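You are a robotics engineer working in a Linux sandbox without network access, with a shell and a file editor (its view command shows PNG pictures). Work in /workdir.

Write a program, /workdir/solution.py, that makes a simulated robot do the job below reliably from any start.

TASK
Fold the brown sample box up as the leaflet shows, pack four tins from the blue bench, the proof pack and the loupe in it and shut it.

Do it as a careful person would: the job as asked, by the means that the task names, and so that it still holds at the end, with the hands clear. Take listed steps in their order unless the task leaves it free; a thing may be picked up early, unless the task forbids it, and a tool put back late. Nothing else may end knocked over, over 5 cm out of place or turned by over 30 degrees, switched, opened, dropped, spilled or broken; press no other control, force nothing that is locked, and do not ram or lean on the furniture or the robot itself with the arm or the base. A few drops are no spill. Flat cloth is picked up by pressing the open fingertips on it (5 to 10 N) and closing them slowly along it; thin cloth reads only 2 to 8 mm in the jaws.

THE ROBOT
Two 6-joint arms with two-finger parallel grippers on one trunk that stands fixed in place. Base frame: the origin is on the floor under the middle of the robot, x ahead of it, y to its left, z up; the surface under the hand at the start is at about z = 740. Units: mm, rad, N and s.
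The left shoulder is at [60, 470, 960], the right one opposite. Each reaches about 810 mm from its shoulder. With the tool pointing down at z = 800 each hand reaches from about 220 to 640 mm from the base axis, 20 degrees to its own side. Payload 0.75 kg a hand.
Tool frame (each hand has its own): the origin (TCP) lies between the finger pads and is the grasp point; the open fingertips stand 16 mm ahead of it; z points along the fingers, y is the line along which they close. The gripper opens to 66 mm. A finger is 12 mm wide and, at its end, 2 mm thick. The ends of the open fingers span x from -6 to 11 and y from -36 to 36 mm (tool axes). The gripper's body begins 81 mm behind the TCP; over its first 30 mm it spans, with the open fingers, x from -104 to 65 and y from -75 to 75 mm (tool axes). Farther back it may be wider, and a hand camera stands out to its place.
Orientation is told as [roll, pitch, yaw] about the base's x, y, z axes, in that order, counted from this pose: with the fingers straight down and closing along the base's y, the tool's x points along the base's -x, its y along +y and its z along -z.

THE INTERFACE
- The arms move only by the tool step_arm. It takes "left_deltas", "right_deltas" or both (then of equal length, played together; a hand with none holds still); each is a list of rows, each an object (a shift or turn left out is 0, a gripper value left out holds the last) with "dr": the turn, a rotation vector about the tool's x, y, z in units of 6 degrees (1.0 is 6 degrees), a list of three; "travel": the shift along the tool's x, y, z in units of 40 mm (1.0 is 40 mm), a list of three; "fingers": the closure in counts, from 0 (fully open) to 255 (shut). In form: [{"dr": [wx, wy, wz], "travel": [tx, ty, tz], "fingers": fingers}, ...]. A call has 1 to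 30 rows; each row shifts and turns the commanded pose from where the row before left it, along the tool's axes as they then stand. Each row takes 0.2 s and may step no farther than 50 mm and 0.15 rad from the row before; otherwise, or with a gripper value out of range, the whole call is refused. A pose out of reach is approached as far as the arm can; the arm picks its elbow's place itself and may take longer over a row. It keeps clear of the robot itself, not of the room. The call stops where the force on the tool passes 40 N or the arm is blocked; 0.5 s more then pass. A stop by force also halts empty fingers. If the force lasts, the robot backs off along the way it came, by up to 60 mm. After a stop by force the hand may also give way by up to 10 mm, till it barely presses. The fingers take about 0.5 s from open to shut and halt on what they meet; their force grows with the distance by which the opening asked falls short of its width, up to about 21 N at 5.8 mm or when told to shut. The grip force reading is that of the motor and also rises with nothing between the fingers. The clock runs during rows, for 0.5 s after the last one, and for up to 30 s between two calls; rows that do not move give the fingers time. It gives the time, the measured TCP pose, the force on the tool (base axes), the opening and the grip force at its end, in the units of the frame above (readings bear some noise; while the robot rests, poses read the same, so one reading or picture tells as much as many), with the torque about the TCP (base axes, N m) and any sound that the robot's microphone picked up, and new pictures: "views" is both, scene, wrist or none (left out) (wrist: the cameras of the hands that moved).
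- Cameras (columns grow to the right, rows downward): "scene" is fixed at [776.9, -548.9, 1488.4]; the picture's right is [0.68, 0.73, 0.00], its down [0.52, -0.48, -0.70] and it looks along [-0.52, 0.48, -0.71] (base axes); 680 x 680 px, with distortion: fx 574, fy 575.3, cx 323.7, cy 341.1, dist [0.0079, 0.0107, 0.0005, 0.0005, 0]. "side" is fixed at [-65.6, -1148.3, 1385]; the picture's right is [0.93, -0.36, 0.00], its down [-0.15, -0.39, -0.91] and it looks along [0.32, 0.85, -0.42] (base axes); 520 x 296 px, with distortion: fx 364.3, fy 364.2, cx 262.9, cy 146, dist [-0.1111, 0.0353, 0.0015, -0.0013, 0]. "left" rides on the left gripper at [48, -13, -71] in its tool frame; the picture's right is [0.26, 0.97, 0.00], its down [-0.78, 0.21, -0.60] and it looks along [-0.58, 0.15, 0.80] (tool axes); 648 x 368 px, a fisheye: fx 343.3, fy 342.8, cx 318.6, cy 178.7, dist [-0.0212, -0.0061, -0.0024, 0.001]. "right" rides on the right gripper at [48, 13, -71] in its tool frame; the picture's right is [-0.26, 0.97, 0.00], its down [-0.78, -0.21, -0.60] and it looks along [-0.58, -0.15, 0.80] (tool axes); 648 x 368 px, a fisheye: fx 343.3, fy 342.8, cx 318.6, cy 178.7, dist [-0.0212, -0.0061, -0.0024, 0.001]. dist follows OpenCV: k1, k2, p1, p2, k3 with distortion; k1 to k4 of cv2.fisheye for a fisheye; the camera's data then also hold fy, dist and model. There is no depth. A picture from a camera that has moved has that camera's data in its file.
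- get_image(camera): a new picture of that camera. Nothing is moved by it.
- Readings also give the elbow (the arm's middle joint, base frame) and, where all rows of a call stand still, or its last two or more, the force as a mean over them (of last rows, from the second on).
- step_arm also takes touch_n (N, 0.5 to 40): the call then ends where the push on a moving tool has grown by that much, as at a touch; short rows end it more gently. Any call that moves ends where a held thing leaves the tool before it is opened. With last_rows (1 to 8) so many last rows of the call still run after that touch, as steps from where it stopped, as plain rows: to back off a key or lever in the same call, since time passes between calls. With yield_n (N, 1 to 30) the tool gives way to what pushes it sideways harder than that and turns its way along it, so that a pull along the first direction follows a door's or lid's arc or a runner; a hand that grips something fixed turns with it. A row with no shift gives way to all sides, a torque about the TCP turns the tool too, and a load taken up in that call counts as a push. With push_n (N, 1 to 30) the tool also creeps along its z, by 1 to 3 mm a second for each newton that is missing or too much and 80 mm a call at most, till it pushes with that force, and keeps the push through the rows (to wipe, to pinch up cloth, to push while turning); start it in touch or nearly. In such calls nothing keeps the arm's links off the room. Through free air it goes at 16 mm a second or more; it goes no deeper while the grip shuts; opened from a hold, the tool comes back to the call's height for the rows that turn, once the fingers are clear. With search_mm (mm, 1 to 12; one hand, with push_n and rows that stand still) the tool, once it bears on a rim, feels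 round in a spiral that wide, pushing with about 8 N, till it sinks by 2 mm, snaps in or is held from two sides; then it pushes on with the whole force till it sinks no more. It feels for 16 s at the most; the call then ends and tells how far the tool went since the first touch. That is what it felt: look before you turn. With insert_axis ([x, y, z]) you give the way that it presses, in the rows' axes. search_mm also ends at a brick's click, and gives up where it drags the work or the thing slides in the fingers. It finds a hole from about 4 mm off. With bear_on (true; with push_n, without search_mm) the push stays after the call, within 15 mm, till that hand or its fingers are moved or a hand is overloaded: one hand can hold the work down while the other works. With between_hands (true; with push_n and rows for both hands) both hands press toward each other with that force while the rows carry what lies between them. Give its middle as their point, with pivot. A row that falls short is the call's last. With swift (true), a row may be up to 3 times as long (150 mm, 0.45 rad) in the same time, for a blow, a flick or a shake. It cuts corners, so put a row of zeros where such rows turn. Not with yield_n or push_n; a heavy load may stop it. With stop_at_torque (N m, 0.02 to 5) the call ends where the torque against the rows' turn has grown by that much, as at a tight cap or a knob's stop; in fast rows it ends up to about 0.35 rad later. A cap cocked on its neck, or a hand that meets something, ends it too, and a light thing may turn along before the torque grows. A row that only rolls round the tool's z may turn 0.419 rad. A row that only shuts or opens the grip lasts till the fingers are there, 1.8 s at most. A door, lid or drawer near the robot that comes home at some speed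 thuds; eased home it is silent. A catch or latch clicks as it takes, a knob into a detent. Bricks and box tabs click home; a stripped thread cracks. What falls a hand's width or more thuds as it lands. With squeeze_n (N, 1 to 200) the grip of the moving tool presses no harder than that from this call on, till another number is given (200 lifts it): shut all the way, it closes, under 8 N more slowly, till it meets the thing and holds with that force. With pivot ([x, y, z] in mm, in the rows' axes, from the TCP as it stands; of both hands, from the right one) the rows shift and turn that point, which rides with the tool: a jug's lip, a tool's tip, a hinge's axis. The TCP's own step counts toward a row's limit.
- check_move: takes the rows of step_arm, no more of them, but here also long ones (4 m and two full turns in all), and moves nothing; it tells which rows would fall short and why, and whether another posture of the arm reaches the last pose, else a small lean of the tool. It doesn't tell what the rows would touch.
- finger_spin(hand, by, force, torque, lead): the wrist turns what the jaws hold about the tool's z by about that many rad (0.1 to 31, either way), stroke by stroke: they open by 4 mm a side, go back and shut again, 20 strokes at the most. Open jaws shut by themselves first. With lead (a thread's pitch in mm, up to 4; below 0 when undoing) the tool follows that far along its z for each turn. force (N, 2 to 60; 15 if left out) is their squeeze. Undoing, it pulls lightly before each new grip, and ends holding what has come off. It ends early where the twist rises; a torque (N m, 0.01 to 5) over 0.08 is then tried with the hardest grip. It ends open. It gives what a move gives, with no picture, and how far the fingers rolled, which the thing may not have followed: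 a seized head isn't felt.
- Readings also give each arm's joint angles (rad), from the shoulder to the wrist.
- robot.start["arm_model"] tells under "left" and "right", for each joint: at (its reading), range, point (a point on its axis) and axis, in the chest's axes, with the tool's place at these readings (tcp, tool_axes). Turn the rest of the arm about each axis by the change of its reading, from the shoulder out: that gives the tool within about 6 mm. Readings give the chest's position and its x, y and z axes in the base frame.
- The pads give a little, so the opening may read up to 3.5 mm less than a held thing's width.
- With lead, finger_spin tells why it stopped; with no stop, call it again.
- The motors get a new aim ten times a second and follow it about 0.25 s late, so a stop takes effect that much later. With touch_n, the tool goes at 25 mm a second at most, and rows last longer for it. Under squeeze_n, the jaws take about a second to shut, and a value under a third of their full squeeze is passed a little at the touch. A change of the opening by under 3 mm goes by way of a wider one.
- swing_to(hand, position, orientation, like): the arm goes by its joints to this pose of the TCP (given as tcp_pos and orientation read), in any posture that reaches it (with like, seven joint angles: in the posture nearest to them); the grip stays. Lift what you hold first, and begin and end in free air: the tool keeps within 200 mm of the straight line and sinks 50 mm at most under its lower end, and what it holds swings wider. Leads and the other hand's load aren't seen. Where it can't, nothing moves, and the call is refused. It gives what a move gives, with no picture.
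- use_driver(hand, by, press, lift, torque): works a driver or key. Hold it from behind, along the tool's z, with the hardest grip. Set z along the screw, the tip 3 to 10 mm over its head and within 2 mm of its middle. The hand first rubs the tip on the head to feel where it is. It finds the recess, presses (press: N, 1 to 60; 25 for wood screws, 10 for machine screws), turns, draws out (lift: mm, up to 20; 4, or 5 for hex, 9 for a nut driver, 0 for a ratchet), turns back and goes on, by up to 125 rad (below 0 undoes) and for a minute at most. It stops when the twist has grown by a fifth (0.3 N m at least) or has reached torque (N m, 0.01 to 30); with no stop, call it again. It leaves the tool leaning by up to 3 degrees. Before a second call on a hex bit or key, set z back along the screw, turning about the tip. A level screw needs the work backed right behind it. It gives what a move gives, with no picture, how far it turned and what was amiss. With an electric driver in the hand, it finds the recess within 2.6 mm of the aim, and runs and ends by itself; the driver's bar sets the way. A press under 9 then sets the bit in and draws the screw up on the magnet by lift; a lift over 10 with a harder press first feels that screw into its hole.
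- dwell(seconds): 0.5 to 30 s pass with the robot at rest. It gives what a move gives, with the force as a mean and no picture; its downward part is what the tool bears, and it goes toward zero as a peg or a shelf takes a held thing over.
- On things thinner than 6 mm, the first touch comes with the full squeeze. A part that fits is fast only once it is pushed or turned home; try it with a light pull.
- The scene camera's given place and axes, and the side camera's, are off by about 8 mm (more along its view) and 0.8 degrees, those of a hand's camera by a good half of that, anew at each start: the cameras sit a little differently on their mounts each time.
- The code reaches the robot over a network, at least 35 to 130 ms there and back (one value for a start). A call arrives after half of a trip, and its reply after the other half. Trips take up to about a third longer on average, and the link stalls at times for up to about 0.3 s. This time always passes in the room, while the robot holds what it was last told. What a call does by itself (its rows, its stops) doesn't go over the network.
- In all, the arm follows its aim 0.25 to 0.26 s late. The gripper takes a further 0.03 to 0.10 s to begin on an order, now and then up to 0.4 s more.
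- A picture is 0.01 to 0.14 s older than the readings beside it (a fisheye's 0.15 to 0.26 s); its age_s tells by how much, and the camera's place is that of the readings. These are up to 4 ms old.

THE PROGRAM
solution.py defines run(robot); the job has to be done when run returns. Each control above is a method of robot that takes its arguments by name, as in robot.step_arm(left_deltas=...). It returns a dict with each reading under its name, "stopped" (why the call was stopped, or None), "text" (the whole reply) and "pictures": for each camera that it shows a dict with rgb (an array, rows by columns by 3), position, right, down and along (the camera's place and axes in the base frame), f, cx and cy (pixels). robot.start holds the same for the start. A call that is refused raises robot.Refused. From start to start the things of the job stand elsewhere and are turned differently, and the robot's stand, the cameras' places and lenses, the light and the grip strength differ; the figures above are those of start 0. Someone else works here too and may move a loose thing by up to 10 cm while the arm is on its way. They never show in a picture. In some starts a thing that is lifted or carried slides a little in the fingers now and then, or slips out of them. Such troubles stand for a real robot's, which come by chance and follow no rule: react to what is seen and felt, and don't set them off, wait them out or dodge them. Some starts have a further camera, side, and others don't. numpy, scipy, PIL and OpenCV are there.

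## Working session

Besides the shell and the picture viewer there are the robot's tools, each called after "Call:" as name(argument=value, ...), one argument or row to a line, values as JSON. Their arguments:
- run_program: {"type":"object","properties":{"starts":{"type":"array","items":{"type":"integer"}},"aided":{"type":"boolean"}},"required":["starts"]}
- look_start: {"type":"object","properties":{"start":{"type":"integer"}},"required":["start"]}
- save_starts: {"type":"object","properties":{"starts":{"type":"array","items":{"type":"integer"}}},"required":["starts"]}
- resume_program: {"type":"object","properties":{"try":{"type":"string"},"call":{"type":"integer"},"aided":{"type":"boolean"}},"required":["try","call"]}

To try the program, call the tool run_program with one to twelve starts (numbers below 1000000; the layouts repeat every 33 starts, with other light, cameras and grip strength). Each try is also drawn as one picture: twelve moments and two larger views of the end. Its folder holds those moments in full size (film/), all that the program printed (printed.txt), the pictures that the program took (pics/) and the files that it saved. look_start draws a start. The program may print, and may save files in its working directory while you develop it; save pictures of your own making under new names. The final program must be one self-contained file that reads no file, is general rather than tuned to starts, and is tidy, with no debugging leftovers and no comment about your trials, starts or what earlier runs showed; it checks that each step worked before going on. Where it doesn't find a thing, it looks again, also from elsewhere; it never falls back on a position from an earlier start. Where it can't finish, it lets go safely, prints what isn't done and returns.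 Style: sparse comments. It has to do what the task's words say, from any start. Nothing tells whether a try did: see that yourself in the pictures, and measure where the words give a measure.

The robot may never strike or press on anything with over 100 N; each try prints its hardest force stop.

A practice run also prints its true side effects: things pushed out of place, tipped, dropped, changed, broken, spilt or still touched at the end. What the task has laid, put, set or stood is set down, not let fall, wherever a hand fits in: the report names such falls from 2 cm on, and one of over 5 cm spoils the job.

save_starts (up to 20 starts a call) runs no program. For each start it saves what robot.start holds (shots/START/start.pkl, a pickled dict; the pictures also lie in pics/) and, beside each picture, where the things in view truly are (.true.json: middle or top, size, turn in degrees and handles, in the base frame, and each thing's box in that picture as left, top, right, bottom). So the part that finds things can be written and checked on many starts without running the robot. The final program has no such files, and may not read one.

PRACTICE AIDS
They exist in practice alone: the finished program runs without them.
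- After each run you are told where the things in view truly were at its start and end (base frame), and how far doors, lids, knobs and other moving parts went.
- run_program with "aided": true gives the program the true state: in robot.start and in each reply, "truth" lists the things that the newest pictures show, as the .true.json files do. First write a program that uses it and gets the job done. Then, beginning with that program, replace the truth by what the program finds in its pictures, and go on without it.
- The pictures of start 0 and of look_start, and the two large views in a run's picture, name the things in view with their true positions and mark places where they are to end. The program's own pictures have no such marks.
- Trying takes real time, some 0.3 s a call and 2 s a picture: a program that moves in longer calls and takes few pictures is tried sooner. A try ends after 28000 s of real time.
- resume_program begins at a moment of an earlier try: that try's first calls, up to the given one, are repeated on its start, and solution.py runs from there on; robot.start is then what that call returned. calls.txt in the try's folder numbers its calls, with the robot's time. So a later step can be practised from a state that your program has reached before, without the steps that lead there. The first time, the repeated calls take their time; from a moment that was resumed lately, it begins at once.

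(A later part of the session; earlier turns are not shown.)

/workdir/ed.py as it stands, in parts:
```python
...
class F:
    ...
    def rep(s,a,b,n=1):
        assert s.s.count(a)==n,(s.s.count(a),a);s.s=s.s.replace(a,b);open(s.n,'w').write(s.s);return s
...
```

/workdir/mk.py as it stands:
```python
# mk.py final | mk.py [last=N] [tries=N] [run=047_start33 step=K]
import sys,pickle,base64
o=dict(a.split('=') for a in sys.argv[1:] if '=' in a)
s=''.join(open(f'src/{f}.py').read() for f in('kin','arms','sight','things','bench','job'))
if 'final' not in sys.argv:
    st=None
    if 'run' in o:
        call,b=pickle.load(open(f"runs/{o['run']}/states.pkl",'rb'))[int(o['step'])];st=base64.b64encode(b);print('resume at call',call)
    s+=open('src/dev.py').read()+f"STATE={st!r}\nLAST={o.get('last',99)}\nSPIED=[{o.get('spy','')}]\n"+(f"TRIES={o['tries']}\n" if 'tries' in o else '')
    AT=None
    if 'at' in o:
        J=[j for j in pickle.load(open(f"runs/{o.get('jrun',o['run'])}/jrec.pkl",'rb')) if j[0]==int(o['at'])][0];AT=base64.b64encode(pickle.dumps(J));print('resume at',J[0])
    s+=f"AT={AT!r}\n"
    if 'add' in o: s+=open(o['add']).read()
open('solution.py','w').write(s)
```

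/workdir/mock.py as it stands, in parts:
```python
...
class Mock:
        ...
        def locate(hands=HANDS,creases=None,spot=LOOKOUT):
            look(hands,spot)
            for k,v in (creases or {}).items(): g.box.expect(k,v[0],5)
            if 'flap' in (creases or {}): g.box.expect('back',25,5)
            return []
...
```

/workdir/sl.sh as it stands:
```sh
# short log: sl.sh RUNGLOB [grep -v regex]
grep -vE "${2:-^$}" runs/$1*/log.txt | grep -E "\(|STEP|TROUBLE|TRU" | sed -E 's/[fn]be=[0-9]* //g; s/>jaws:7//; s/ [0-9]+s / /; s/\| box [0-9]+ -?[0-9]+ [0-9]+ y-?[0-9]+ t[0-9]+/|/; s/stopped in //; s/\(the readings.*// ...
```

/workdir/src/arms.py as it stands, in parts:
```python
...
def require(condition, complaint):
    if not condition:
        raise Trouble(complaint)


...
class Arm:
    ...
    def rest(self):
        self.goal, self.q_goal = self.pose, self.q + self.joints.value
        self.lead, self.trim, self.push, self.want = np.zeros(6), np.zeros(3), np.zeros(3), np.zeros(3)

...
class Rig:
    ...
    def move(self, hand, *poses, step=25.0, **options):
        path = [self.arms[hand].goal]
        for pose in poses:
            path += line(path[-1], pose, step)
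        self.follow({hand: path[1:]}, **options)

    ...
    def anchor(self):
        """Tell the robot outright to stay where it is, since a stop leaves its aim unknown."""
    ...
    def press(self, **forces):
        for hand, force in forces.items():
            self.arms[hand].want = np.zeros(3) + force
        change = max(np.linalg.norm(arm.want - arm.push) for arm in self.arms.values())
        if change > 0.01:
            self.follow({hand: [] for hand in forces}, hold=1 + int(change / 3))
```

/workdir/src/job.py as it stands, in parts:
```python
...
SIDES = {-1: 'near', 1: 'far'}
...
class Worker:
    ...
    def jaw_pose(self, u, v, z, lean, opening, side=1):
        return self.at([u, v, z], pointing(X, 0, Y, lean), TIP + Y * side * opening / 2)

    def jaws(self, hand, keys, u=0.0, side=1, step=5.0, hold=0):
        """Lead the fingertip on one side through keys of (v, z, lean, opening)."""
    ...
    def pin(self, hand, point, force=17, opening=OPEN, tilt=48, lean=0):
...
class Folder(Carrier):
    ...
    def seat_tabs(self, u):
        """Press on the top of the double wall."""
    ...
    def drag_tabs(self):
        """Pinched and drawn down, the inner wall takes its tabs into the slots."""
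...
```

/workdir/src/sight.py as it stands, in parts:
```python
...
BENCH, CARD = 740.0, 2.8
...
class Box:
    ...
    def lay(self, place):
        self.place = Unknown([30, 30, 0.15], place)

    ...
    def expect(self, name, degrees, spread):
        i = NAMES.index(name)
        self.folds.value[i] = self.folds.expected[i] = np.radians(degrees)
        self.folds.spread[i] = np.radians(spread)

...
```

```bash
cd /workdir && ls runs | tail -15; sh sl.sh 088_start3322 | tail -50
```

```text
087_start3319
087_start3321
087_start3322
087_start3325
087_start3328
087_start3331
088_start3321
088_start3322
088_start3331
089_start3321
090_start3321
091_start3322
092_start3322
093_start3331
094_start3322
251 grab_side:2>grab:6 L(-98,35,20) e(-0.7,2.7,-2.3) F(1,-1,4) w39.8
253 grab:8>clamp:1 L(-98,35,20) e(0.1,-0.4,-0.8) F(-4,8,2) w1.8
254 raise_front:14>tip_box:4 L(-87,35,66) e(0.7,-0.1,-1.6) F(-7,10,2) w1.8
255 raise_front:15 R(-0,-168,88) e(-0.6,-1.0,-1.2) F(1,1,4) w65.6
256 raise_front:16 R(-0,-168,36) e(-1.3,-1.8,-1.9) F(-6,-3,5) w65.6
259 raise_front:18 R(-0,-136,29) e(-1.2,0.6,-0.5) F(-6,-4,5) w65.6
260 raise_front:20>tip_box:4 L(-98,35,20) e(2.3,-0.1,0.7) F(1,-1,4) w1.8
261 pin:3>let_go:4 L(-98,35,20) e(0.4,1.1,-2.4) F(-2,4,3) w37.8
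262 pin:3>let_go:6 L(-98,35,84) e(0.3,-1.9,-0.9) F(0,-1,-6) w37.8
263 raise_front:21>pin:5 L(0,64,84) e(0.6,2.1,-0.6) F(8,-7,-6) w37.8
264 raise_front:21>pin:7 L(-0,64,15) e(0.8,3.0,-2.4) F(-6,5,6) w37.8
268 raise_front:21>pin:9 L(-0,64,7) e(1.6,0.6,1.1) F(-2,2,5) w37.8
269 raise_front:21>pin:10 L(-0,64,7) e(3.6,1.4,-0.4) F(-4,4,26) w37.8
270 raise_front:23 R(-0,-71,78) e(-2.0,4.4,0.2) F(-8,-11,1) w65.9
271 raise_front:25 R(-0,-52,91) e(-0.5,2.1,-1.7) F(-8,-11,0) w65.9
272 raise_front:26 R(-0,-80,42) e(2.7,7.0,10.2) F(-7,-10,12) w9.3
273 raise_front:33 R(-0,-124,16) e(0.2,1.3,0.5) F(-6,-6,6) w10.1
275 raise_front:36 R(-0,-116,32) e(-0.2,0.6,0.0) F(4,6,-5) w13.8
276 raise_front:37 R(-0,-110,105) e(-0.5,1.3,0.7) F(10,11,-3) w30.5
277 locate:2>look:2 R(-6,-281,219) e(-0.4,0.4,-1.7) F(10,4,-1) w65.5
  LOC (365.4,-7.9,0.8) ffe=62 front=36 fs=82 nfe=62 ns=71 top=52 mis 0.008 [218, 206]
  TRU box 365 0 741 y1 t0 back=3 front=35 fs=67 ns=68
STEP 9 roll the inner wall over call 277
278 roll_inner_wall:5>turn_inner_wall:6 R(-0,-166,101) e(-1.6,-0.7,-3.6) F(-6,-5,2) w65.5 | back=3 front=35 fs=67 ns=68 top=46
279 turn_inner_wall:7 R(-0,-166,56) e(-2.6,0.4,-2.8) F(1,0,6) w65.5 | back=3 ffe=57 front=35 nfe=58 top=46
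280 turn_inner_wall:8 R(-0,-89,51) e(1.5,-0.8,0.3) F(-5,-8,7) w65.5 | back=3 ffe=102 front=83 inner=5 nfe=100 top=66
281 turn_inner_wall:10 R(-0,-86,44) e(1.2,-1.3,-1.6) F(-5,-6,7) w65.7 | back=3 ffe=95 front=83 inner=9 nfe=92 top=82
282 roll_inner_wall:8 R(-0,-68,9) e(-5.6,2.2,-6.2) F(-3,-1,4) w28.5 | back=3 ffe=90 front=88 inner=58 nfe=90 top=95
283 roll_inner_wall:10 L(-1,64,7) e(7.2,0.5,-0.1) F(3,-2,13) w37.8 R(-0,-77,9) e(-5.4,3.2,-3.8) F(10,15,-8) w10.9 | back=3 ffe=90 front=90 inner=107 nfe=90 top=70
284 lock_front:4>roll_inner_wall:11 R(-0,-77,9) e(-5.2,2.1,-4.0) F(5,8,-8) w8.2 | back=3 ffe=90 front=90 inner=110 nfe=90 top=71
285 lock_front:4>roll_inner_wall:15 R(-0,-77,9) e(-3.0,-0.5,-3.9) F(9,13,-7) w16.5 | back=2 ffe=90 front=90 inner=109 nfe=90 top=70
286 lock_front:4>roll_inner_wall:16 R(-0,-77,9) e(-3.2,-0.7,-3.7) F(2,4,-8) w16.7 | back=2 ffe=90 front=90 inner=109 nfe=90 top=70
287 lock_front:7>drag_tabs:5 R(-0,-78,20) e(-2.9,0.0,-3.4) F(0,2,4) w16.4 | ffe=90 front=90 inner=109 nfe=90 top=70
288 lock_front:7>drag_tabs:6 R(-0,-78,20) e(-2.9,0.3,-4.1) F(1,4,6) w8.2 | ffe=90 front=90 inner=109 nfe=90 top=71
290 lock_front:7>drag_tabs:9 R(-0,-78,20) e(-3.2,-0.1,-9.4) F(5,8,23) w8.7 HEARD click, click | ffe=90 front=90 inner=100 nfe=90 top=80
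291 lock_front:7>drag_tabs:10 R(-0,-78,20) e(-4.5,-0.6,-9.3) F(2,6,-3) w8.7 | ffe=90 front=90 inner=100 nfe=90 top=80
292 lock_front:7>drag_tabs:11 R(-0,-78,20) e(-3.8,-2.4,-9.8) F(5,6,-1) w14.8 | ffe=90 front=90 inner=99 nfe=90 top=80
293 lock_front:7>drag_tabs:12 R(-0,-78,20) e(-3.7,-2.9,-9.8) F(5,6,-3) w37.8 | ffe=90 front=90 inner=99 nfe=90 top=80
294 lock_front:7>drag_tabs:13 R(-0,-78,85) e(-0.5,-1.0,-2.2) F(2,2,-6) w37.8 | ffe=90 front=90 inner=99 nfe=90 top=80
295 lock_front:10>seat_tabs:3 R(0,-77,74) e(-1.8,-0.3,-2.0) F(-0,-0,3) w0.0 | ffe=90 front=90 inner=99 nfe=90 top=80
296 lock_front:10>seat_tabs:4 R(0,-77,56) e(-2.5,-0.8,-2.2) F(0,2,4) w0.0 | ffe=90 front=90 inner=99 nfe=90 top=80
300 lock_front:10>seat_tabs:6 R(0,-77,49) e(0.9,-0.5,0.3) F(1,0,4) w0.0 | ffe=90 front=90 inner=99 nfe=90 top=80
301 lock_front:10>seat_tabs:8 R(0,-77,49) e(0.6,-0.6,-0.7) F(-0,0,11) w0.0 | ffe=90 front=89 inner=99 nfe=90 top=80
302 lock_front:10>seat_tabs:8 R(0,-77,49) e(0.6,-0.5,-1.1) F(0,-0,17) w0.0 | ffe=90 front=89 inner=96 nfe=90 top=83
303 lock_front:10>seat_tabs:8 R(0,-77,49) e(0.8,-0.6,-2.1) F(0,-1,25) w0.0 | ffe=90 front=89 inner=89 nfe=90 top=90
304 lock_front:10>seat_tabs:10 R(0,-77,49) e(0.6,-0.5,-1.9) F(-1,-1,2) w0.0 | ffe=90 front=89 inner=89 nfe=90 top=90
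305 lock_front:10>seat_tabs:11 R(0,-77,94) e(1.2,-0.8,2.3) F(1,1,-6) w0.0 | ffe=90 front=89 inner=89 nfe=90 top=90
306 locate:2>look:2 R(-9,-282,219) e(-1.1,1.6,1.2) F(10,5,-0) w66.0 | fs=90 inner=89 ns=90 top=90
  LOC (364.5,-9.4,0.2) ffe=90 front=92 fs=89 inner=90 nfe=90 ns=91 top=90 mis 0.004 [249, 329]
  TRU box 364 -4 741 y1 t0 fs=90 inner=89 ns=90 top=90
```

```bash
cd /workdir && sh sl.sh 094 | tail -30; sh sl.sh 091 | tail; sh sl.sh 092 | tail; cat runs/087_start3322/printed.txt; cat runs/087_start3331/printed.txt; cat runs/087_start3321/printed.txt;cat runs/087_start3316/printed.txt
```

```text
STEP 9 roll the inner wall over call 277
278  L(1,58,7) e(0.1,-0.3,0.1) F(-1,1,0) w37.8 R(-2,-78,3) e(-0.1,-0.2,0.1) F(8,13,-9) w20.6
280 jaws:7 L(1,58,7) e(0.8,-0.9,1.7) F(1,-1,15) w37.8 R(0,-70,26) e(-4.0,2.8,-5.3) F(3,4,-12) w31.7 | back=5 ffe=89 front=85 inner=96 ns=90 top=48
281  R(-0,-76,26) e(-7.5,5.9,-5.0) F(7,16,-13) w29.1 | back=6 ffe=89 front=86 inner=105 ns=90 top=44
282  R(0,-78,9) e(-9.4,3.4,-6.6) F(-2,3,8) w24.0 | ffe=90 front=88 inner=107 ns=90 top=49
283  R(0,-78,9) e(-9.3,2.8,-6.6) F(-2,0,5) w21.9 | ffe=90 front=89 inner=116 ns=90 top=42
284 jaws:7 R(0,-70,26) e(-5.2,-0.6,-11.2) F(3,6,-14) w32.5 | back=4 ffe=89 front=84 fs=90 inner=95 top=45
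285  R(-0,-76,26) e(-7.0,4.6,-8.2) F(7,13,-13) w32.9 | back=4 ffe=89 front=84 fs=90 inner=97 top=43
286  R(0,-78,9) e(-9.2,2.3,-6.3) F(1,5,11) w28.2 | ffe=89 front=86 fs=90 inner=106 top=42
287  R(0,-78,9) e(-8.8,-0.2,-6.4) F(-3,0,6) w20.8 | ffe=90 front=89 fs=89 inner=123 top=36
288 jaws:7 R(0,-70,26) e(-3.3,-1.5,-9.7) F(7,10,-13) w32.0 | back=4 ffe=89 front=84 fs=89 inner=98 top=43
289  R(-0,-76,26) e(-5.9,3.4,-7.9) F(12,19,-11) w32.6 | back=4 ffe=89 front=84 fs=89 inner=99 top=42
290  R(0,-78,9) e(-8.9,0.6,-6.4) F(-1,3,12) w27.7 | ffe=89 front=87 fs=89 inner=107 top=42
291  R(0,-78,9) e(-8.8,-2.1,-6.3) F(-6,-6,5) w20.9 | ffe=90 front=89 fs=89 inner=123 top=37
  TROUBLE no
Attempt 1 to roll the inner wall over failed: it does not close on the ears
Attempt 2 to roll the inner wall over failed: stopped in row 13 (right hand): the force on the tool passed its limit at 40 N (the readings are from after the stop); the commanded pose is now the measured one
The box is folded, packed and shut.
Attempt 1 to roll the inner wall over failed: stopped in row 20 (left hand): the force on the tool passed its limit at 40 N (the readings are from after the stop); the commanded pose is now the measured one
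Attempt 1 to pack thing 1 of 6 failed: the proof pack is not in the jaws
The box is folded, packed and shut.
Attempt 1 to roll the inner wall over failed: it does not close on the ears
Attempt 2 to roll the inner wall over failed: it does not close on the ears
Attempt 3 to roll the inner wall over failed: stopped in row 12 (right hand): the force on the tool passed its limit at 40 N (the readings are from after the stop); the commanded pose is now the measured one
Attempt 4 to roll the inner wall over failed: stopped in row 6 (right hand): the force on the tool passed its limit at 54 N (the readings are from after the stop); the commanded pose is now the measured one
Attempt 5 to roll the inner wall over failed: it does not close on the ears
Not done: roll the inner wall over; raise the back wall; fold the far wing in; fold the near wing in; fold the flap in; pack thing 1 of 6; pack thing 2 of 6; pack thing 3 of 6; pack thing 4 of 6; pack thing 5 of 6; pack thing 6 of 6; shut the lid; push the box in from the edge of the bench
Attempt 1 to pack thing 5 of 6 failed: the tin is not in the jaws
Attempt 2 to pack thing 5 of 6 failed: stopped in row 3 (left hand): the force on the tool passed its limit at 40 N (the readings are from after the stop); the commanded pose is now the measured one
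Attempt 1 to pack thing 6 of 6 failed: the tin is gone from its place
Attempt 2 to pack thing 6 of 6 failed: a finger came down on the tin
Attempt 3 to pack thing 6 of 6 failed: not found: tin
Attempt 4 to pack thing 6 of 6 failed: not found: tin
Attempt 5 to pack thing 6 of 6 failed: the tin is out of reach
Not done: pack thing 6 of 6; shut the lid; push the box in from the edge of the benchgrep: runs/091*/log.txt: No such file or directory
grep: runs/092*/log.txt: No such file or directory
```

```bash
cd /workdir && cat > exp/wedge.py <<'E'

def wedge(self):
    self.box.lay([368.9,-6.7,-1.1/57.3]);self.box.expect('front',90,2)
    for a in self.arms.values(): a.rest()
    self.arms['right'].asked=0
    self.rig.anchor()
    arm=self.arms['right'];self.arms['left'].want=-10*Z;self.rig.clicks=0
    arm.goal=self.jaw_pose(0,-72,9,0,11)
    for k in range(3):
        arm.want=np.zeros(3)
        self.jaws('right',[(-36,12,0,50)],step=6,hold=1)
        self.jaws('right',[(-36,42,0,50)],step=8,hold=1)
        self.jaws('right',[(-55,36,0,31)],step=3)
        arm.want=-5*Z
        self.jaws('right',[(-62,26,0,23)],step=3)
        self.jaws('right',[(-72,16,0,11)],step=2.5)
        self.rig.move('right', opening=0, hold=3)
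        if arm.opening<11:break
    require(arm.opening<11,'no')
    self.rig.move('right', opening=16, hold=2)
    self.rig.press(right=0)
    self.drag_tabs();self.seat_tabs(0)
Folder.lock_front=wedge
E
python3 mk.py run=088_start3322 step=9 last=10 tries=1 spy=9 add=exp/wedge.py
```

```text
resume at call 277
```

Call:
resume_program(
  try="087_start3322",
  call=303,
  aided=true,
)

```text
start 3322: the program ran to its end; ended at 697 s after 28 calls; force stops 0; side effects: ink box is still touched; picture: runs/095_start3322/film.png
truly, at the start (base frame, mm): brown sample box middle [356.0, -171.0, 741.0], turned -8.0 degrees; tin middle [472.0, -370.0, 749.0], turned -177.0 degrees; brown sample box inside top [356.0, -170.0, 743.0], turned -8.0 degrees; tin middle [537.0, 209.0, 749.0], turned 0.0 degrees; tin middle [368.0, 218.0, 749.0], turned -88.0 degrees; tin middle [344.0, -429.0, 749.0], turned -59.0 degrees; proof pack middle [461.0, -458.0, 749.0], turned 10.0 degrees; loupe middle [372.0, 307.0, 749.0], turned -156.0 degrees; brown sample box right front ear middle [458.0, -294.0, 741.0], turned to -0.0 degrees (shut 90.0, open 0.0); brown sample box lid middle [386.0, 30.0, 741.0], turned to 0.0 degrees (shut 90.0, open 0.0); brown sample box left lid wing middle [278.0, 49.0, 741.0], turned to 0.0 degrees (shut 90.0, open 0.0); brown sample box lid flap middle [400.0, 123.0, 741.0], turned to 0.0 degrees (shut 90.0, open 0.0); leaflet middle [664.0, -208.0, 873.0], turned -105.0 degrees; brown sample box inner wall middle [333.0, -325.0, 741.0], turned to 0.0 degrees (shut 90.0, open 0.0); brown sample box wall top middle [337.0, -300.0, 741.0], turned to -0.0 degrees (shut 90.0, open 0.0); brown sample box front wall middle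 [341.0, -274.0, 741.0], turned to -0.0 degrees (shut 90.0, open 0.0)
truly, at the end (base frame, mm): brown sample box middle [370.0, -1.0, 741.0], turned -1.0 degrees; tin middle [571.0, 204.0, 749.0], turned 0.0 degrees; brown sample box inside top [370.0, 0.0, 743.0], turned -1.0 degrees; tin middle [296.0, 349.0, 749.0], turned -88.0 degrees; tin middle [472.0, -370.0, 749.0], turned -177.0 degrees; tin middle [344.0, -429.0, 749.0], turned -59.0 degrees; proof pack middle [461.0, -458.0, 749.0], turned 10.0 degrees; loupe middle [514.0, 324.0, 749.0], turned -156.0 degrees; brown sample box back wall middle [372.0, 103.0, 742.0], turned to 0.2 degrees (shut 90.0, open 0.0); brown sample box wall top middle [368.0, -80.0, 787.0], turned to 86.6 degrees (shut 90.0, open 0.0); brown sample box left back ear middle [300.0, 80.0, 764.0], turned to 85.7 degrees (shut 90.0, open 0.0); brown sample box right back ear middle [443.0, 77.0, 764.0], turned to 87.1 degrees (shut 90.0, open 0.0); brown sample box inner wall middle [368.0, -76.0, 765.0], turned to 92.5 degrees (shut 90.0, open 0.0); brown sample box front wall middle [368.0, -83.0, 764.0], turned to 89.3 degrees (shut 90.0, open 0.0); brown sample box right front ear middle [437.0, -81.0, 764.0], turned to 89.6 degrees (shut 90.0, open 0.0); brown sample box left side middle [273.0, 0.0, 764.0], turned to 89.0 degrees (shut 90.0, open 0.0)
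truly, parts that move: brown sample box right front ear turns from 90 (shut) to 0 (open) degrees: -0 at the start, -0 to 89.7 on the way, 89.6 at the end; brown sample box lid turns from 90 (shut) to 0 (open) degrees: 0 at the start, 0 to 0 on the way, 0 at the end; brown sample box left lid wing turns from 90 (shut) to 0 (open) degrees: 0 at the start, 0 to 0 on the way, 0 at the end; brown sample box lid flap turns from 90 (shut) to 0 (open) degrees: 0 at the start, 0 to 0 on the way, 0 at the end; brown sample box inner wall turns from 90 (shut) to 0 (open) degrees: 0 at the start, 0 to 123.9 on the way, 92.5 at the end; brown sample box wall top turns from 90 (shut) to 0 (open) degrees: -0 at the start, -0 to 86.6 on the way, 86.6 at the end; brown sample box front wall turns from 90 (shut) to 0 (open) degrees: -0 at the start, -0 to 90 on the way, 89.3 at the end; brown sample box back wall turns from 90 (shut) to 0 (open) degrees: 0.2 at the start, 0.1 to 0.3 on the way, 0.2 at the end
END OK 697 s
```

```bash
cd /workdir; sh sl.sh 095
```

```text
STEP 9 roll the inner wall over call 277
278  L(1,58,7) e(0.2,-0.3,0.1) F(-1,1,0) w37.8 R(-2,-78,3) e(0.0,-0.2,0.1) F(8,13,-9) w20.6
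280 jaws:7 L(1,58,7) e(0.9,-0.1,-0.1) F(-0,0,16) w37.8 R(0,-61,12) e(0.8,-3.0,-2.0) F(-9,-12,3) w50.7 | ffe=88 front=76 inner=72 ns=89 top=46
281 jaws:7 R(0,-61,42) e(1.0,-4.2,-3.8) F(1,0,-8) w50.7 | ffe=88 front=79 inner=71 ns=89 top=46
282 jaws:7 R(0,-70,36) e(1.4,0.1,1.5) F(8,10,-3) w31.2 | ffe=89 front=85 inner=72 ns=89 top=54
283 jaws:7 R(-0,-73,26) e(-1.4,-0.5,-5.7) F(1,3,4) w23.5 | ffe=89 front=88 inner=92 ns=89 top=68
284 jaws:7 R(0,-77,16) e(-2.9,1.5,-6.1) F(3,6,5) w14.3 | ffe=90 front=89 inner=102 ns=89 top=71
285  R(0,-77,16) e(-2.6,0.1,-6.4) F(4,8,7) w8.1 | ffe=90 front=90 inner=111 ns=89 top=69
286  R(0,-77,16) e(-3.2,-0.4,-7.4) F(2,4,4) w16.6 | ffe=90 front=90 inner=105 ns=89 top=70
287  R(0,-77,16) e(-3.5,-0.2,-7.0) F(0,2,0) w16.4 | ffe=90 front=90 inner=105 ns=89 top=70
288 drag_tabs:5 R(0,-78,20) e(-2.5,3.0,-0.8) F(-1,-0,5) w16.4 | ffe=90 front=89 inner=99 ns=89 top=69
289 drag_tabs:6 R(0,-78,20) e(-1.8,1.5,-1.1) F(-7,-6,6) w8.2 | ffe=90 front=90 inner=110 ns=88 top=70
291 drag_tabs:9 R(0,-78,20) e(-4.8,0.5,-13.3) F(1,5,18) w8.9 HEARD click, click | ffe=90 front=90 inner=100 ns=89 top=80
292 drag_tabs:10 R(0,-78,20) e(-5.4,0.3,-13.4) F(2,6,-6) w8.7 | ffe=90 front=90 inner=100 ns=89 top=80
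293 drag_tabs:11 R(0,-78,20) e(-5.0,-2.0,-13.8) F(8,12,-6) w15.1 | ffe=90 front=90 inner=100 ns=89 top=80
294 drag_tabs:12 R(0,-78,20) e(-3.5,-3.8,-13.7) F(4,4,-4) w38.1 | ffe=90 front=90 inner=100 ns=89 top=79
295 drag_tabs:13 R(0,-78,85) e(1.0,-0.1,-0.7) F(2,1,-6) w38.1 | ffe=90 front=90 inner=100 ns=89 top=79
296 seat_tabs:3 R(-0,-77,74) e(-0.2,1.4,-0.9) F(-0,0,4) w0.0 | ffe=90 front=90 inner=100 ns=89 top=79
297 seat_tabs:4 R(-0,-77,56) e(-1.8,0.6,-0.8) F(1,1,4) w0.0 | ffe=90 front=90 inner=100 ns=89 top=79
300 seat_tabs:6 R(-0,-77,49) e(0.6,0.7,-0.1) F(-4,-4,3) w0.0 | ffe=90 front=90 inner=100 ns=89 top=79
301 seat_tabs:8 R(-0,-77,49) e(0.6,0.7,-0.9) F(1,2,13) w0.0 | ffe=90 front=90 inner=100 ns=89 top=79
302 seat_tabs:8 R(-0,-77,49) e(0.6,0.7,-1.1) F(-4,-5,17) w0.0 | ffe=90 front=90 inner=99 ns=89 top=80
303 seat_tabs:8 R(-0,-77,49) e(0.9,1.2,-1.9) F(3,4,24) w0.0 | ffe=90 front=90 inner=94 ns=89 top=85
304 seat_tabs:10 R(-0,-77,49) e(-0.4,0.1,-1.4) F(-7,-9,3) w0.0 | ffe=90 front=89 inner=92 ns=89 top=87
305 seat_tabs:11 R(-0,-77,94) e(2.4,1.4,2.0) F(1,1,-7) w0.0 | ffe=90 front=89 inner=92 ns=89 top=87
```

```bash
cd /workdir; sed -n 293,305p runs/087_start3322/calls.txt | cut -c1-200; head -3 runs/089*/calls.txt | cut -c1-200;  tail -3 runs/089*/calls.txt | cut -c1-200; tail -3 runs/090*/calls.txt | cut -c1-200; cat runs/089*/printed.txt runs/090*/printed.txt runs/091*/printed.txt runs/092*/printed.txt runs/093*/printed.txt
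```

```text
293 640.0 s step_arm
294 641.1 s step_arm
295 647.2 s step_arm
296 648.6 s step_arm
297 649.8 s step_arm
298 650.6 s swing_to
299 651.4 s swing_to
300 652.2 s step_arm
301 654.0 s step_arm
302 655.4 s step_arm
303 656.6 s step_arm
304 658.3 s step_arm
305 659.9 s step_arm
1 3.0 s step_arm
2 5.6 s step_arm
3 7.8 s step_arm
244 562.2 s get_image
245 562.3 s get_image
246 562.3 s get_image
248 574.4 s get_image
249 574.5 s get_image
250 574.5 s get_image
left [369.3, 61.3, 761.3] [ -0. -48. -94.] 37.8 [-1.7, -0.4, 22.3]
right [370.3, -112.4, 779.7] [30. -1. -4.] 65.6 [-0.4, -0.2, -6.8]
{'wall top': 49.9, 'inner wall': 2.7, 'front wall': 16.5, 'back wall': 2.1, 'right front ear': 54.2, 'left back ear': 85.9, 'right back ear': 87.5, 'left front ear': 54.9}
{'wall top': 49.9, 'inner wall': 2.7, 'front wall': 16.5, 'back wall': 2.1, 'right front ear': 54.2, 'left back ear': 85.9, 'right back ear': 87.5, 'left front ear': 54.9}
{'wall top': 49.9, 'inner wall': 2.7, 'front wall': 16.5, 'back wall': 2.1, 'right front ear': 54.2, 'left back ear': 85.9, 'right back ear': 87.5, 'left front ear': 54.9}
left [367.8, 61.3, 761.5] [ -0. -48. -94.] 37.8 [-3.8, 0.4, 13.8]
right [364.4, -69.0, 759.8] [ 1. -1. -3.] 29.1 [10.4, 16.5, -9.0]
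{'inner wall': 95.8, 'front wall': 85.7, 'wall top': 50.4, 'back wall': 1.8, 'right front ear': 89.3, 'left front ear': 89.3, 'right back ear': 87.5, 'left back ear': 85.9}
{'inner wall': 95.9, 'front wall': 85.7, 'wall top': 50.2, 'back wall': 1.8, 'right front ear': 89.3, 'left front ear': 89.3, 'right back ear': 87.5, 'left back ear': 85.9}
{'inner wall': 96.1, 'front wall': 85.7, 'wall top': 50.1, 'back wall': 1.8, 'right front ear': 89.3, 'left front ear': 89.3, 'right back ear': 87.5, 'left back ear': 85.9}
left [361.2, 61.8, 756.5] [  3. -47. -97.] 38.0 [0.0, 0.2, 23.0]
right [373.9, -99.6, 810.4] [17.  1. -3.] 65.6 [-7.8, -7.6, 6.8]
{'wall top': 67.0, 'inner wall': 5.2, 'back wall': 0.3, 'front wall': 86.3, 'right back ear': 87.1, 'left back ear': 85.7, 'right front ear': 105.0, 'left front ear': 102.2}
{'wall top': 67.0, 'inner wall': 5.2, 'back wall': 0.3, 'front wall': 86.3, 'right back ear': 87.1, 'left back ear': 85.7, 'right front ear': 105.0, 'left front ear': 102.3}
{'wall top': 67.0, 'inner wall': 5.2, 'back wall': 0.3, 'front wall': 86.3, 'right back ear': 87.1, 'left back ear': 85.7, 'right front ear': 105.1, 'left front ear': 102.3}
left [359.4, 60.3, 756.6] [  3. -47. -98.] 37.8 [-0.1, 0.6, 12.5]
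right [367.5, -82.1, 762.1] [ 1.  2. -2.] 20.8 [10.6, 13.6, -9.4]
{'front wall': 89.3, 'inner wall': 123.1, 'wall top': 35.5, 'back wall': 0.2, 'left front ear': 89.6, 'right front ear': 89.6, 'left back ear': 85.7, 'right back ear': 87.1}
{'front wall': 89.4, 'inner wall': 123.2, 'wall top': 35.5, 'back wall': 0.2, 'left front ear': 89.6, 'right front ear': 89.6, 'left back ear': 85.7, 'right back ear': 87.1}
{'front wall': 89.4, 'inner wall': 123.3, 'wall top': 35.4, 'back wall': 0.2, 'left front ear': 89.6, 'right front ear': 89.6, 'left back ear': 85.7, 'right back ear': 87.1}
left [365.5, 58.4, 759.6] [  1. -47. -92.] 38.0 [1.3, -1.2, -0.1]
right [359.5, -81.1, 770.9] [-0. -1.  0.] 43.9 [5.2, 7.5, 4.2]
{'inner wall': 27.7, 'wall top': 95.9, 'front wall': 87.3, 'back wall': 2.7, 'right back ear': 86.6, 'left front ear': 89.5, 'right front ear': 89.5, 'left back ear': 85.5}
{'inner wall': 27.7, 'wall top': 95.9, 'front wall': 87.3, 'back wall': 2.7, 'right back ear': 86.6, 'left front ear': 89.5, 'right front ear': 89.5, 'left back ear': 85.5}
{'inner wall': 27.7, 'wall top': 95.8, 'front wall': 87.3, 'back wall': 2.7, 'right back ear': 86.6, 'left front ear': 89.5, 'right front ear': 89.5, 'left back ear': 85.5}
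```

```bash
cd /workdir && cat > /tmp/e.py <<'E'
from ed import F
j=F('job')
j.rep('''    def roll_inner_wall(self):
        """Bring the inner wall down with one finger and pinch it against the front wall."""
        arm, first, fold''','''    def pinch_walls(self, keys, height):
        """Bring the inner wall down with one finger and pinch it against the front wall."""
        left, right = self.arms.values()
        right.want = -5 * Z
        self.jaws('right', keys, step=3, hold=2)
        left.want, right.want = -10 * Z, -2 * Z
        self.jaws('right', [(-72, height, 0, 11)], step=2.5)
        self.rig.move('right', opening=0, hold=3)

    def roll_inner_wall(self):
        arm, first, fold''')
j.rep('''        for push in (5, 7, 10):
            arm.want = -push * Z
            self.jaws('right', keys + [(-55, 9, 0, 27)], step=3, hold=2)
            arm.want, self.arms['left'].want, keys = -2 * Z, -10 * Z, []
            self.jaws('right', [(-72, 9, 0, 11)], step=2.5)
            self.rig.move('right', opening=0, hold=3)
            if not 11 <= arm.opening < 28:
                break
''','''        self.pinch_walls(keys + [(-55, 9, 0, 27)], 9)
        for _ in range(3):
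            if arm.opening >= 11:
                # Its edge has stuck on the pad: let it spring up and bear on its face again.
                arm.want = np.zeros(3)
                self.jaws('right', [(-60, 12, 0, 34), (-34, 12, 0, 52), (-34, 55, -17, 55)], step=6, hold=1)
                self.jaws('right', [(-50, 50, -17, 38), (-55, 36, 0, 31)], step=3)
                self.pinch_walls([(-62, 26, 0, 23)], 16)
''')
j.rep('''        self.locate(['right'], {'front': (35, 0, 96), 'top': (49, 0, 96)})''','''        for side in SIDES.values():
            self.box.expect(side + ' side', 68, 3)
        self.locate(['right'], {'front': (35, 0, 48), 'top': (49, 0, 56)})''')
E
PYTHONPATH=. python3 /tmp/e.py; cat ed.py; cat > exp/wedge.py <<'E'

def wedge(self):
    self.box.lay([368.9,-6.7,-1.1/57.3]);self.box.expect('front',35,2)
    for a in self.arms.values(): a.rest()
    self.arms['right'].asked=0
    self.rig.anchor()
    arm=self.arms['right'];self.arms['left'].want=-10*Z
    arm.goal=self.jaw_pose(0,-72,9,0,11)
    self.pin=lambda *a,**k:None
    self.turn_inner_wall=lambda *a:[]
    def skip(*a): del self.pinch_walls
    self.pinch_walls=skip
    self.roll_inner_wall()
    self.drag_tabs()
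Folder.lock_front=wedge
E
python3 mk.py run=088_start3322 step=9 last=10 tries=1 spy=9 add=exp/wedge.py; sed -n '/^class Box/,/^class Camera/p' src/sight.py; sed -n '/^def seek/,/^def /p' src/sight.py
```

```text
import os
class F:
    def __init__(s,n): s.n=n if '.' in n else f'src/{n}.py';s.n=os.path.join('/workdir',s.n);s.s=open(s.n).read()
    def rep(s,a,b,n=1):
        assert s.s.count(a)==n,(s.s.count(a),a);s.s=s.s.replace(a,b);open(s.n,'w').write(s.s);return s
    def cut(s,a,b,new):
        i=s.s.index(a);j=s.s.index(b,i);s.s=s.s[:i]+new+s.s[j:];open(s.n,'w').write(s.s);return s
resume at call 277
class Box:
    """Where the box lies (x, y, yaw) and how far each crease is folded."""

    def __init__(self, place):
        self.folds = Unknown(np.full(len(NAMES), 1e-4))
        self.lay(place)

    def lay(self, place):
        self.place = Unknown([30, 30, 0.15], place)

    def point(self, at):
        centre, turn = self.frame
        return centre + np.asarray(at, float) @ turn.T

    def pose(self, point, R, tip=TIP):
        R = self.frame[1] @ R
        return self.point(point) - R @ tip, R

    @property
    def frame(self):
        return np.r_[self.place.value[:2], BENCH], rot(Z * self.place.value[2])

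    def __getitem__(self, name):
        return np.degrees(self.folds.value[NAMES.index(name)])

    def expect(self, name, degrees, spread):
        i = NAMES.index(name)
        self.folds.value[i] = self.folds.expected[i] = np.radians(degrees)
        self.folds.spread[i] = np.radians(spread)

    def shape(self):
        """Rim points with their outward and face normals, and each crease's point and axis."""
        centre, turn = self.frame
        frames, creases = {None: (centre + Z * CARD / 2, turn)}, []
        for (name, (parent, at, out, _)), angle in zip(PANELS.items(), self.folds.value):
            (p, R), at, axis = frames[parent], np.r_[at, 0.0], np.cross(out, Z)
            folded = R @ rot(axis * angle)
            frames[name] = (p + R @ at - folded @ at, folded)
            creases.append((p + R @ at, R @ axis))
        p, R = (np.array([frames[name][k] for name in NAMES])[RIM_PANEL] for k in (0, 1))
        return (p + np.einsum('nij,nj->ni', R, RIM_POINT), np.einsum('nij,nj->ni', R, RIM_OUT), R[:, :, 2],
                np.array(creases))


class Camera:
def seek(box, views, creases):
    """Take the angles of the creases that suit the views best, or the likely ones where they cannot tell."""
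    def suit(angles):
        for name, angle in zip(creases, angles):
            box.expect(name, angle, 6)
        return sum(view.agreement(box) for view in views) - 1.5 * sum(abs(a - b[0]) for a, b in zip(angles, choices))

    def refined(best):
        for i, angles in enumerate(choices):
            best = max([(*best[:i], angle, *best[i + 1:]) for angle in angles], key=suit)
        return best

    choices = [np.r_[likely, np.arange(low, high + 1, 8)] for likely, low, high in creases.values()]
    coarse = list(itertools.product(*[angles[::2] for angles in choices]))
    suit(max(refined(coarse[0]), refined(max(coarse, key=suit)), key=suit))


def misfit(box, views):
```

Call:
resume_program(
  try="087_start3322",
  call=300,
  aided=true,
)

```text
start 3322: the program ran to its end; ended at 683 s after 17 calls; force stops 0; side effects: ink box is still touched; ink box front is still touched; ink box roll is still touched; ink box inner is still touched; picture: runs/096_start3322/film.png
truly, at the start (base frame, mm): brown sample box middle [356.0, -171.0, 741.0], turned -8.0 degrees; tin middle [472.0, -370.0, 749.0], turned -177.0 degrees; brown sample box inside top [356.0, -170.0, 743.0], turned -8.0 degrees; tin middle [537.0, 209.0, 749.0], turned 0.0 degrees; tin middle [368.0, 218.0, 749.0], turned -88.0 degrees; tin middle [344.0, -429.0, 749.0], turned -59.0 degrees; proof pack middle [461.0, -458.0, 749.0], turned 10.0 degrees; loupe middle [372.0, 307.0, 749.0], turned -156.0 degrees; brown sample box right front ear middle [458.0, -294.0, 741.0], turned to -0.0 degrees (shut 90.0, open 0.0); brown sample box lid middle [386.0, 30.0, 741.0], turned to 0.0 degrees (shut 90.0, open 0.0); brown sample box left lid wing middle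 [278.0, 49.0, 741.0], turned to 0.0 degrees (shut 90.0, open 0.0); brown sample box lid flap middle [400.0, 123.0, 741.0], turned to 0.0 degrees (shut 90.0, open 0.0); leaflet middle [664.0, -208.0, 873.0], turned -105.0 degrees; brown sample box inner wall middle [333.0, -325.0, 741.0], turned to 0.0 degrees (shut 90.0, open 0.0); brown sample box wall top middle [337.0, -300.0, 741.0], turned to -0.0 degrees (shut 90.0, open 0.0); brown sample box front wall middle [341.0, -274.0, 741.0], turned to -0.0 degrees (shut 90.0, open 0.0)
truly, at the end (base frame, mm): brown sample box middle [369.0, -11.0, 743.0], turned -1.0 degrees; tin middle [571.0, 204.0, 749.0], turned 0.0 degrees; brown sample box inside top [369.0, -9.0, 745.0], turned -1.0 degrees; tin middle [296.0, 349.0, 749.0], turned -88.0 degrees; tin middle [472.0, -370.0, 749.0], turned -177.0 degrees; tin middle [344.0, -429.0, 749.0], turned -59.0 degrees; proof pack middle [461.0, -458.0, 749.0], turned 10.0 degrees; loupe middle [514.0, 324.0, 749.0], turned -156.0 degrees; brown sample box front wall middle [367.0, -98.0, 767.0], turned to 73.6 degrees (shut 90.0, open 0.0); brown sample box inner wall middle [368.0, -83.0, 790.0], turned to 109.9 degrees (shut 90.0, open 0.0); brown sample box wall top middle [367.0, -105.0, 792.0], turned to 9.2 degrees (shut 90.0, open 0.0); brown sample box back wall middle [372.0, 93.0, 741.0], turned to 1.4 degrees (shut 90.0, open 0.0); brown sample box right front ear middle [437.0, -91.0, 769.0], turned to 88.0 degrees (shut 90.0, open 0.0); brown sample box left back ear middle [299.0, 71.0, 765.0], turned to 85.7 degrees (shut 90.0, open 0.0); brown sample box right back ear middle [443.0, 68.0, 765.0], turned to 87.1 degrees (shut 90.0, open 0.0); brown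 sample box left front ear middle [299.0, -88.0, 769.0], turned to 88.0 degrees (shut 90.0, open 0.0)
truly, parts that move: brown sample box right front ear turns from 90 (shut) to 0 (open) degrees: -0 at the start, -0 to 104.9 on the way, 88 at the end; brown sample box lid turns from 90 (shut) to 0 (open) degrees: 0 at the start, 0 to 0 on the way, 0 at the end; brown sample box left lid wing turns from 90 (shut) to 0 (open) degrees: 0 at the start, 0 to 0 on the way, 0 at the end; brown sample box lid flap turns from 90 (shut) to 0 (open) degrees: 0 at the start, 0 to 0 on the way, 0 at the end; brown sample box inner wall turns from 90 (shut) to 0 (open) degrees: 0 at the start, 0 to 121.4 on the way, 109.9 at the end; brown sample box wall top turns from 90 (shut) to 0 (open) degrees: -0 at the start, -0 to 94.7 on the way, 9.2 at the end; brown sample box front wall turns from 90 (shut) to 0 (open) degrees: -0 at the start, -0 to 89.1 on the way, 73.6 at the end; brown sample box back wall turns from 90 (shut) to 0 (open) degrees: 0.3 at the start, 0.1 to 8.8 on the way, 1.4 at the end
Attempt 1 to roll the inner wall over failed: it does not close on the ears
FAILED 9 roll the inner wall over
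```

```bash
cd /workdir; sh sl.sh 096
```

```text
STEP 9 roll the inner wall over call 277
278  L(1,57,7) e(-0.2,-0.1,-0.1) F(-1,1,-0) w37.8 R(-4,-79,4) e(1.0,-0.6,0.1) F(8,12,-7) w21.2
280 roll_inner_wall:10 L(1,57,7) e(1.3,1.1,1.1) F(-2,3,21) w37.8 R(0,-60,47) e(1.9,-6.7,-6.3) F(8,6,-8) w52.6 | back=8 ffe=87 front=70 inner=65 nfe=88 top=50
281 roll_inner_wall:11 R(0,-70,36) e(-0.2,-3.5,-3.5) F(-8,-11,0) w34.8 | back=8 ffe=89 front=80 inner=111 nfe=89 top=18
282 pinch_walls:4 R(-0,-73,26) e(-1.1,-4.1,-9.8) F(0,2,-0) w32.2 | back=2 ffe=89 front=83 inner=120 nfe=89 top=11
283 pinch_walls:6 R(0,-77,16) e(-1.8,-1.5,-5.5) F(4,5,0) w31.8 | ffe=89 front=84 inner=121 nfe=89 top=11
284 roll_inner_wall:12>pinch_walls:7 R(0,-77,16) e(-1.8,-1.5,-6.0) F(1,1,2) w31.8 | ffe=89 front=84 inner=121 nfe=89 top=11
285 roll_inner_wall:10 R(0,-60,47) e(2.6,-8.2,-6.3) F(10,8,-8) w52.4 | back=9 ffe=86 front=67 inner=72 nfe=88 top=27
286 roll_inner_wall:11 R(0,-70,36) e(4.5,-5.9,-2.9) F(-8,-12,1) w35.1 | back=9 ffe=87 front=73 inner=110 nfe=87 top=6
287 pinch_walls:4 R(-0,-73,26) e(3.4,-7.3,-9.7) F(-4,-6,3) w35.0 | back=3 ffe=88 front=75 inner=111 nfe=88 top=8
288 pinch_walls:6 R(0,-77,16) e(3.4,-3.9,-3.9) F(4,2,3) w35.0 | ffe=88 front=75 inner=112 nfe=88 top=8
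289 roll_inner_wall:12>pinch_walls:7 R(0,-77,16) e(3.4,-4.1,-4.3) F(3,2,2) w35.0 | ffe=88 front=75 inner=112 nfe=88 top=8
290 roll_inner_wall:10 R(0,-60,47) e(4.1,-7.9,-6.3) F(11,7,-7) w52.9 | back=8 ffe=86 front=67 inner=72 nfe=87 top=24
291 roll_inner_wall:11 R(0,-70,36) e(5.6,-6.9,-3.0) F(-6,-12,1) w35.4 | back=8 ffe=87 front=71 inner=109 nfe=87 top=5
292 pinch_walls:4 R(-0,-73,26) e(4.6,-7.8,-8.0) F(2,1,3) w35.3 | back=3 ffe=88 front=73 inner=110 nfe=88 top=8
293 pinch_walls:6 R(0,-77,16) e(4.4,-5.0,-3.6) F(3,2,3) w35.3 | ffe=88 front=74 inner=110 nfe=88 top=9
294 roll_inner_wall:12>pinch_walls:7 R(0,-77,16) e(4.3,-5.1,-4.0) F(3,2,3) w35.3 | ffe=88 front=74 inner=110 nfe=88 top=9
  TROUBLE it does not close on the ears
```

```bash
cd /workdir && cat > /tmp/e.py <<'E'
from ed import F
j=F('job')
j.rep('''                arm.want = np.zeros(3)
                self.jaws('right', [(-60, 12, 0, 34), (-34, 12, 0, 52), (-34, 55, -17, 55)], step=6, hold=1)
                self.jaws('right', [(-50, 50, -17, 38), (-55, 36, 0, 31)], step=3)
''','''                self.pin('left', (0, 42, CARD), opening=40)
                arm.want = 2 * Y
                self.jaws('right', [(-60, 12, 0, 34), (-34, 12, 0, 52), (-34, 60, -22, 56)], step=6, hold=1)
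                self.jaws('right', [(-50, 55, -22, 39), (-50, 42, -8, 36), (-55, 34, 0, 31)], step=3)
''')
F('exp/wedge.py').rep("    self.pin=lambda *a,**k:None\n","    self.holds['left']=(0,68,CARD,40)\n")
E
PYTHONPATH=. python3 /tmp/e.py; python3 mk.py run=088_start3322 step=9 last=10 tries=1 spy=9 add=exp/wedge.py
```

```text
resume at call 277
```

Call:
resume_program(
  try="087_start3322",
  call=300,
  aided=true,
)

```text
start 3322: the program ran to its end; ended at 714 s after 40 calls; force stops 0; side effects: ink box is still touched; ink box left back ear is still touched; picture: runs/097_start3322/film.png
truly, at the start (base frame, mm): brown sample box middle [356.0, -171.0, 741.0], turned -8.0 degrees; tin middle [472.0, -370.0, 749.0], turned -177.0 degrees; brown sample box inside top [356.0, -170.0, 743.0], turned -8.0 degrees; tin middle [537.0, 209.0, 749.0], turned 0.0 degrees; tin middle [368.0, 218.0, 749.0], turned -88.0 degrees; tin middle [344.0, -429.0, 749.0], turned -59.0 degrees; proof pack middle [461.0, -458.0, 749.0], turned 10.0 degrees; loupe middle [372.0, 307.0, 749.0], turned -156.0 degrees; brown sample box right front ear middle [458.0, -294.0, 741.0], turned to -0.0 degrees (shut 90.0, open 0.0); brown sample box lid middle [386.0, 30.0, 741.0], turned to 0.0 degrees (shut 90.0, open 0.0); brown sample box left lid wing middle [278.0, 49.0, 741.0], turned to 0.0 degrees (shut 90.0, open 0.0); brown sample box lid flap middle [400.0, 123.0, 741.0], turned to 0.0 degrees (shut 90.0, open 0.0); leaflet middle [664.0, -208.0, 873.0], turned -105.0 degrees; brown sample box inner wall middle [333.0, -325.0, 741.0], turned to 0.0 degrees (shut 90.0, open 0.0); brown sample box wall top middle [337.0, -300.0, 741.0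], turned to -0.0 degrees (shut 90.0, open 0.0); brown sample box front wall middle [341.0, -274.0, 741.0], turned to -0.0 degrees (shut 90.0, open 0.0)
truly, at the end (base frame, mm): brown sample box middle [372.0, -7.0, 741.0], turned -2.0 degrees; tin middle [571.0, 204.0, 749.0], turned 0.0 degrees; brown sample box inside top [372.0, -5.0, 743.0], turned -2.0 degrees; tin middle [296.0, 349.0, 749.0], turned -88.0 degrees; tin middle [472.0, -370.0, 749.0], turned -177.0 degrees; tin middle [344.0, -429.0, 749.0], turned -59.0 degrees; proof pack middle [461.0, -458.0, 749.0], turned 10.0 degrees; loupe middle [514.0, 324.0, 749.0], turned -156.0 degrees; brown sample box wall top middle [369.0, -85.0, 787.0], turned to 79.5 degrees (shut 90.0, open 0.0); brown sample box back wall middle [375.0, 97.0, 742.0], turned to 0.2 degrees (shut 90.0, open 0.0); brown sample box left back ear middle [303.0, 72.0, 764.0], turned to 92.9 degrees (shut 90.0, open 0.0); brown sample box inner wall middle [369.0, -81.0, 766.0], turned to 99.4 degrees (shut 90.0, open 0.0); brown sample box front wall middle [369.0, -89.0, 764.0], turned to 89.5 degrees (shut 90.0, open 0.0); brown sample box right back ear middle [446.0, 70.0, 764.0], turned to 87.0 degrees (shut 90.0, open 0.0); brown sample box right front ear middle [438.0, -87.0, 765.0], turned to 89.6 degrees (shut 90.0, open 0.0); brown sample box left side middle [275.0, -3.0, 764.0], turned to 88.8 degrees (shut 90.0, open 0.0)
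truly, parts that move: brown sample box right front ear turns from 90 (shut) to 0 (open) degrees: -0 at the start, -0 to 90.5 on the way, 89.6 at the end; brown sample box lid turns from 90 (shut) to 0 (open) degrees: 0 at the start, 0 to 0 on the way, 0 at the end; brown sample box left lid wing turns from 90 (shut) to 0 (open) degrees: 0 at the start, 0 to 0 on the way, 0 at the end; brown sample box lid flap turns from 90 (shut) to 0 (open) degrees: 0 at the start, 0 to 0 on the way, 0 at the end; brown sample box inner wall turns from 90 (shut) to 0 (open) degrees: 0 at the start, 0 to 128.3 on the way, 99.4 at the end; brown sample box wall top turns from 90 (shut) to 0 (open) degrees: -0 at the start, -0 to 80.7 on the way, 79.5 at the end; brown sample box front wall turns from 90 (shut) to 0 (open) degrees: -0 at the start, -0 to 90.5 on the way, 89.5 at the end; brown sample box back wall turns from 90 (shut) to 0 (open) degrees: 0.3 at the start, -1 to 2.2 on the way, 0.2 at the end
END OK 714 s
```

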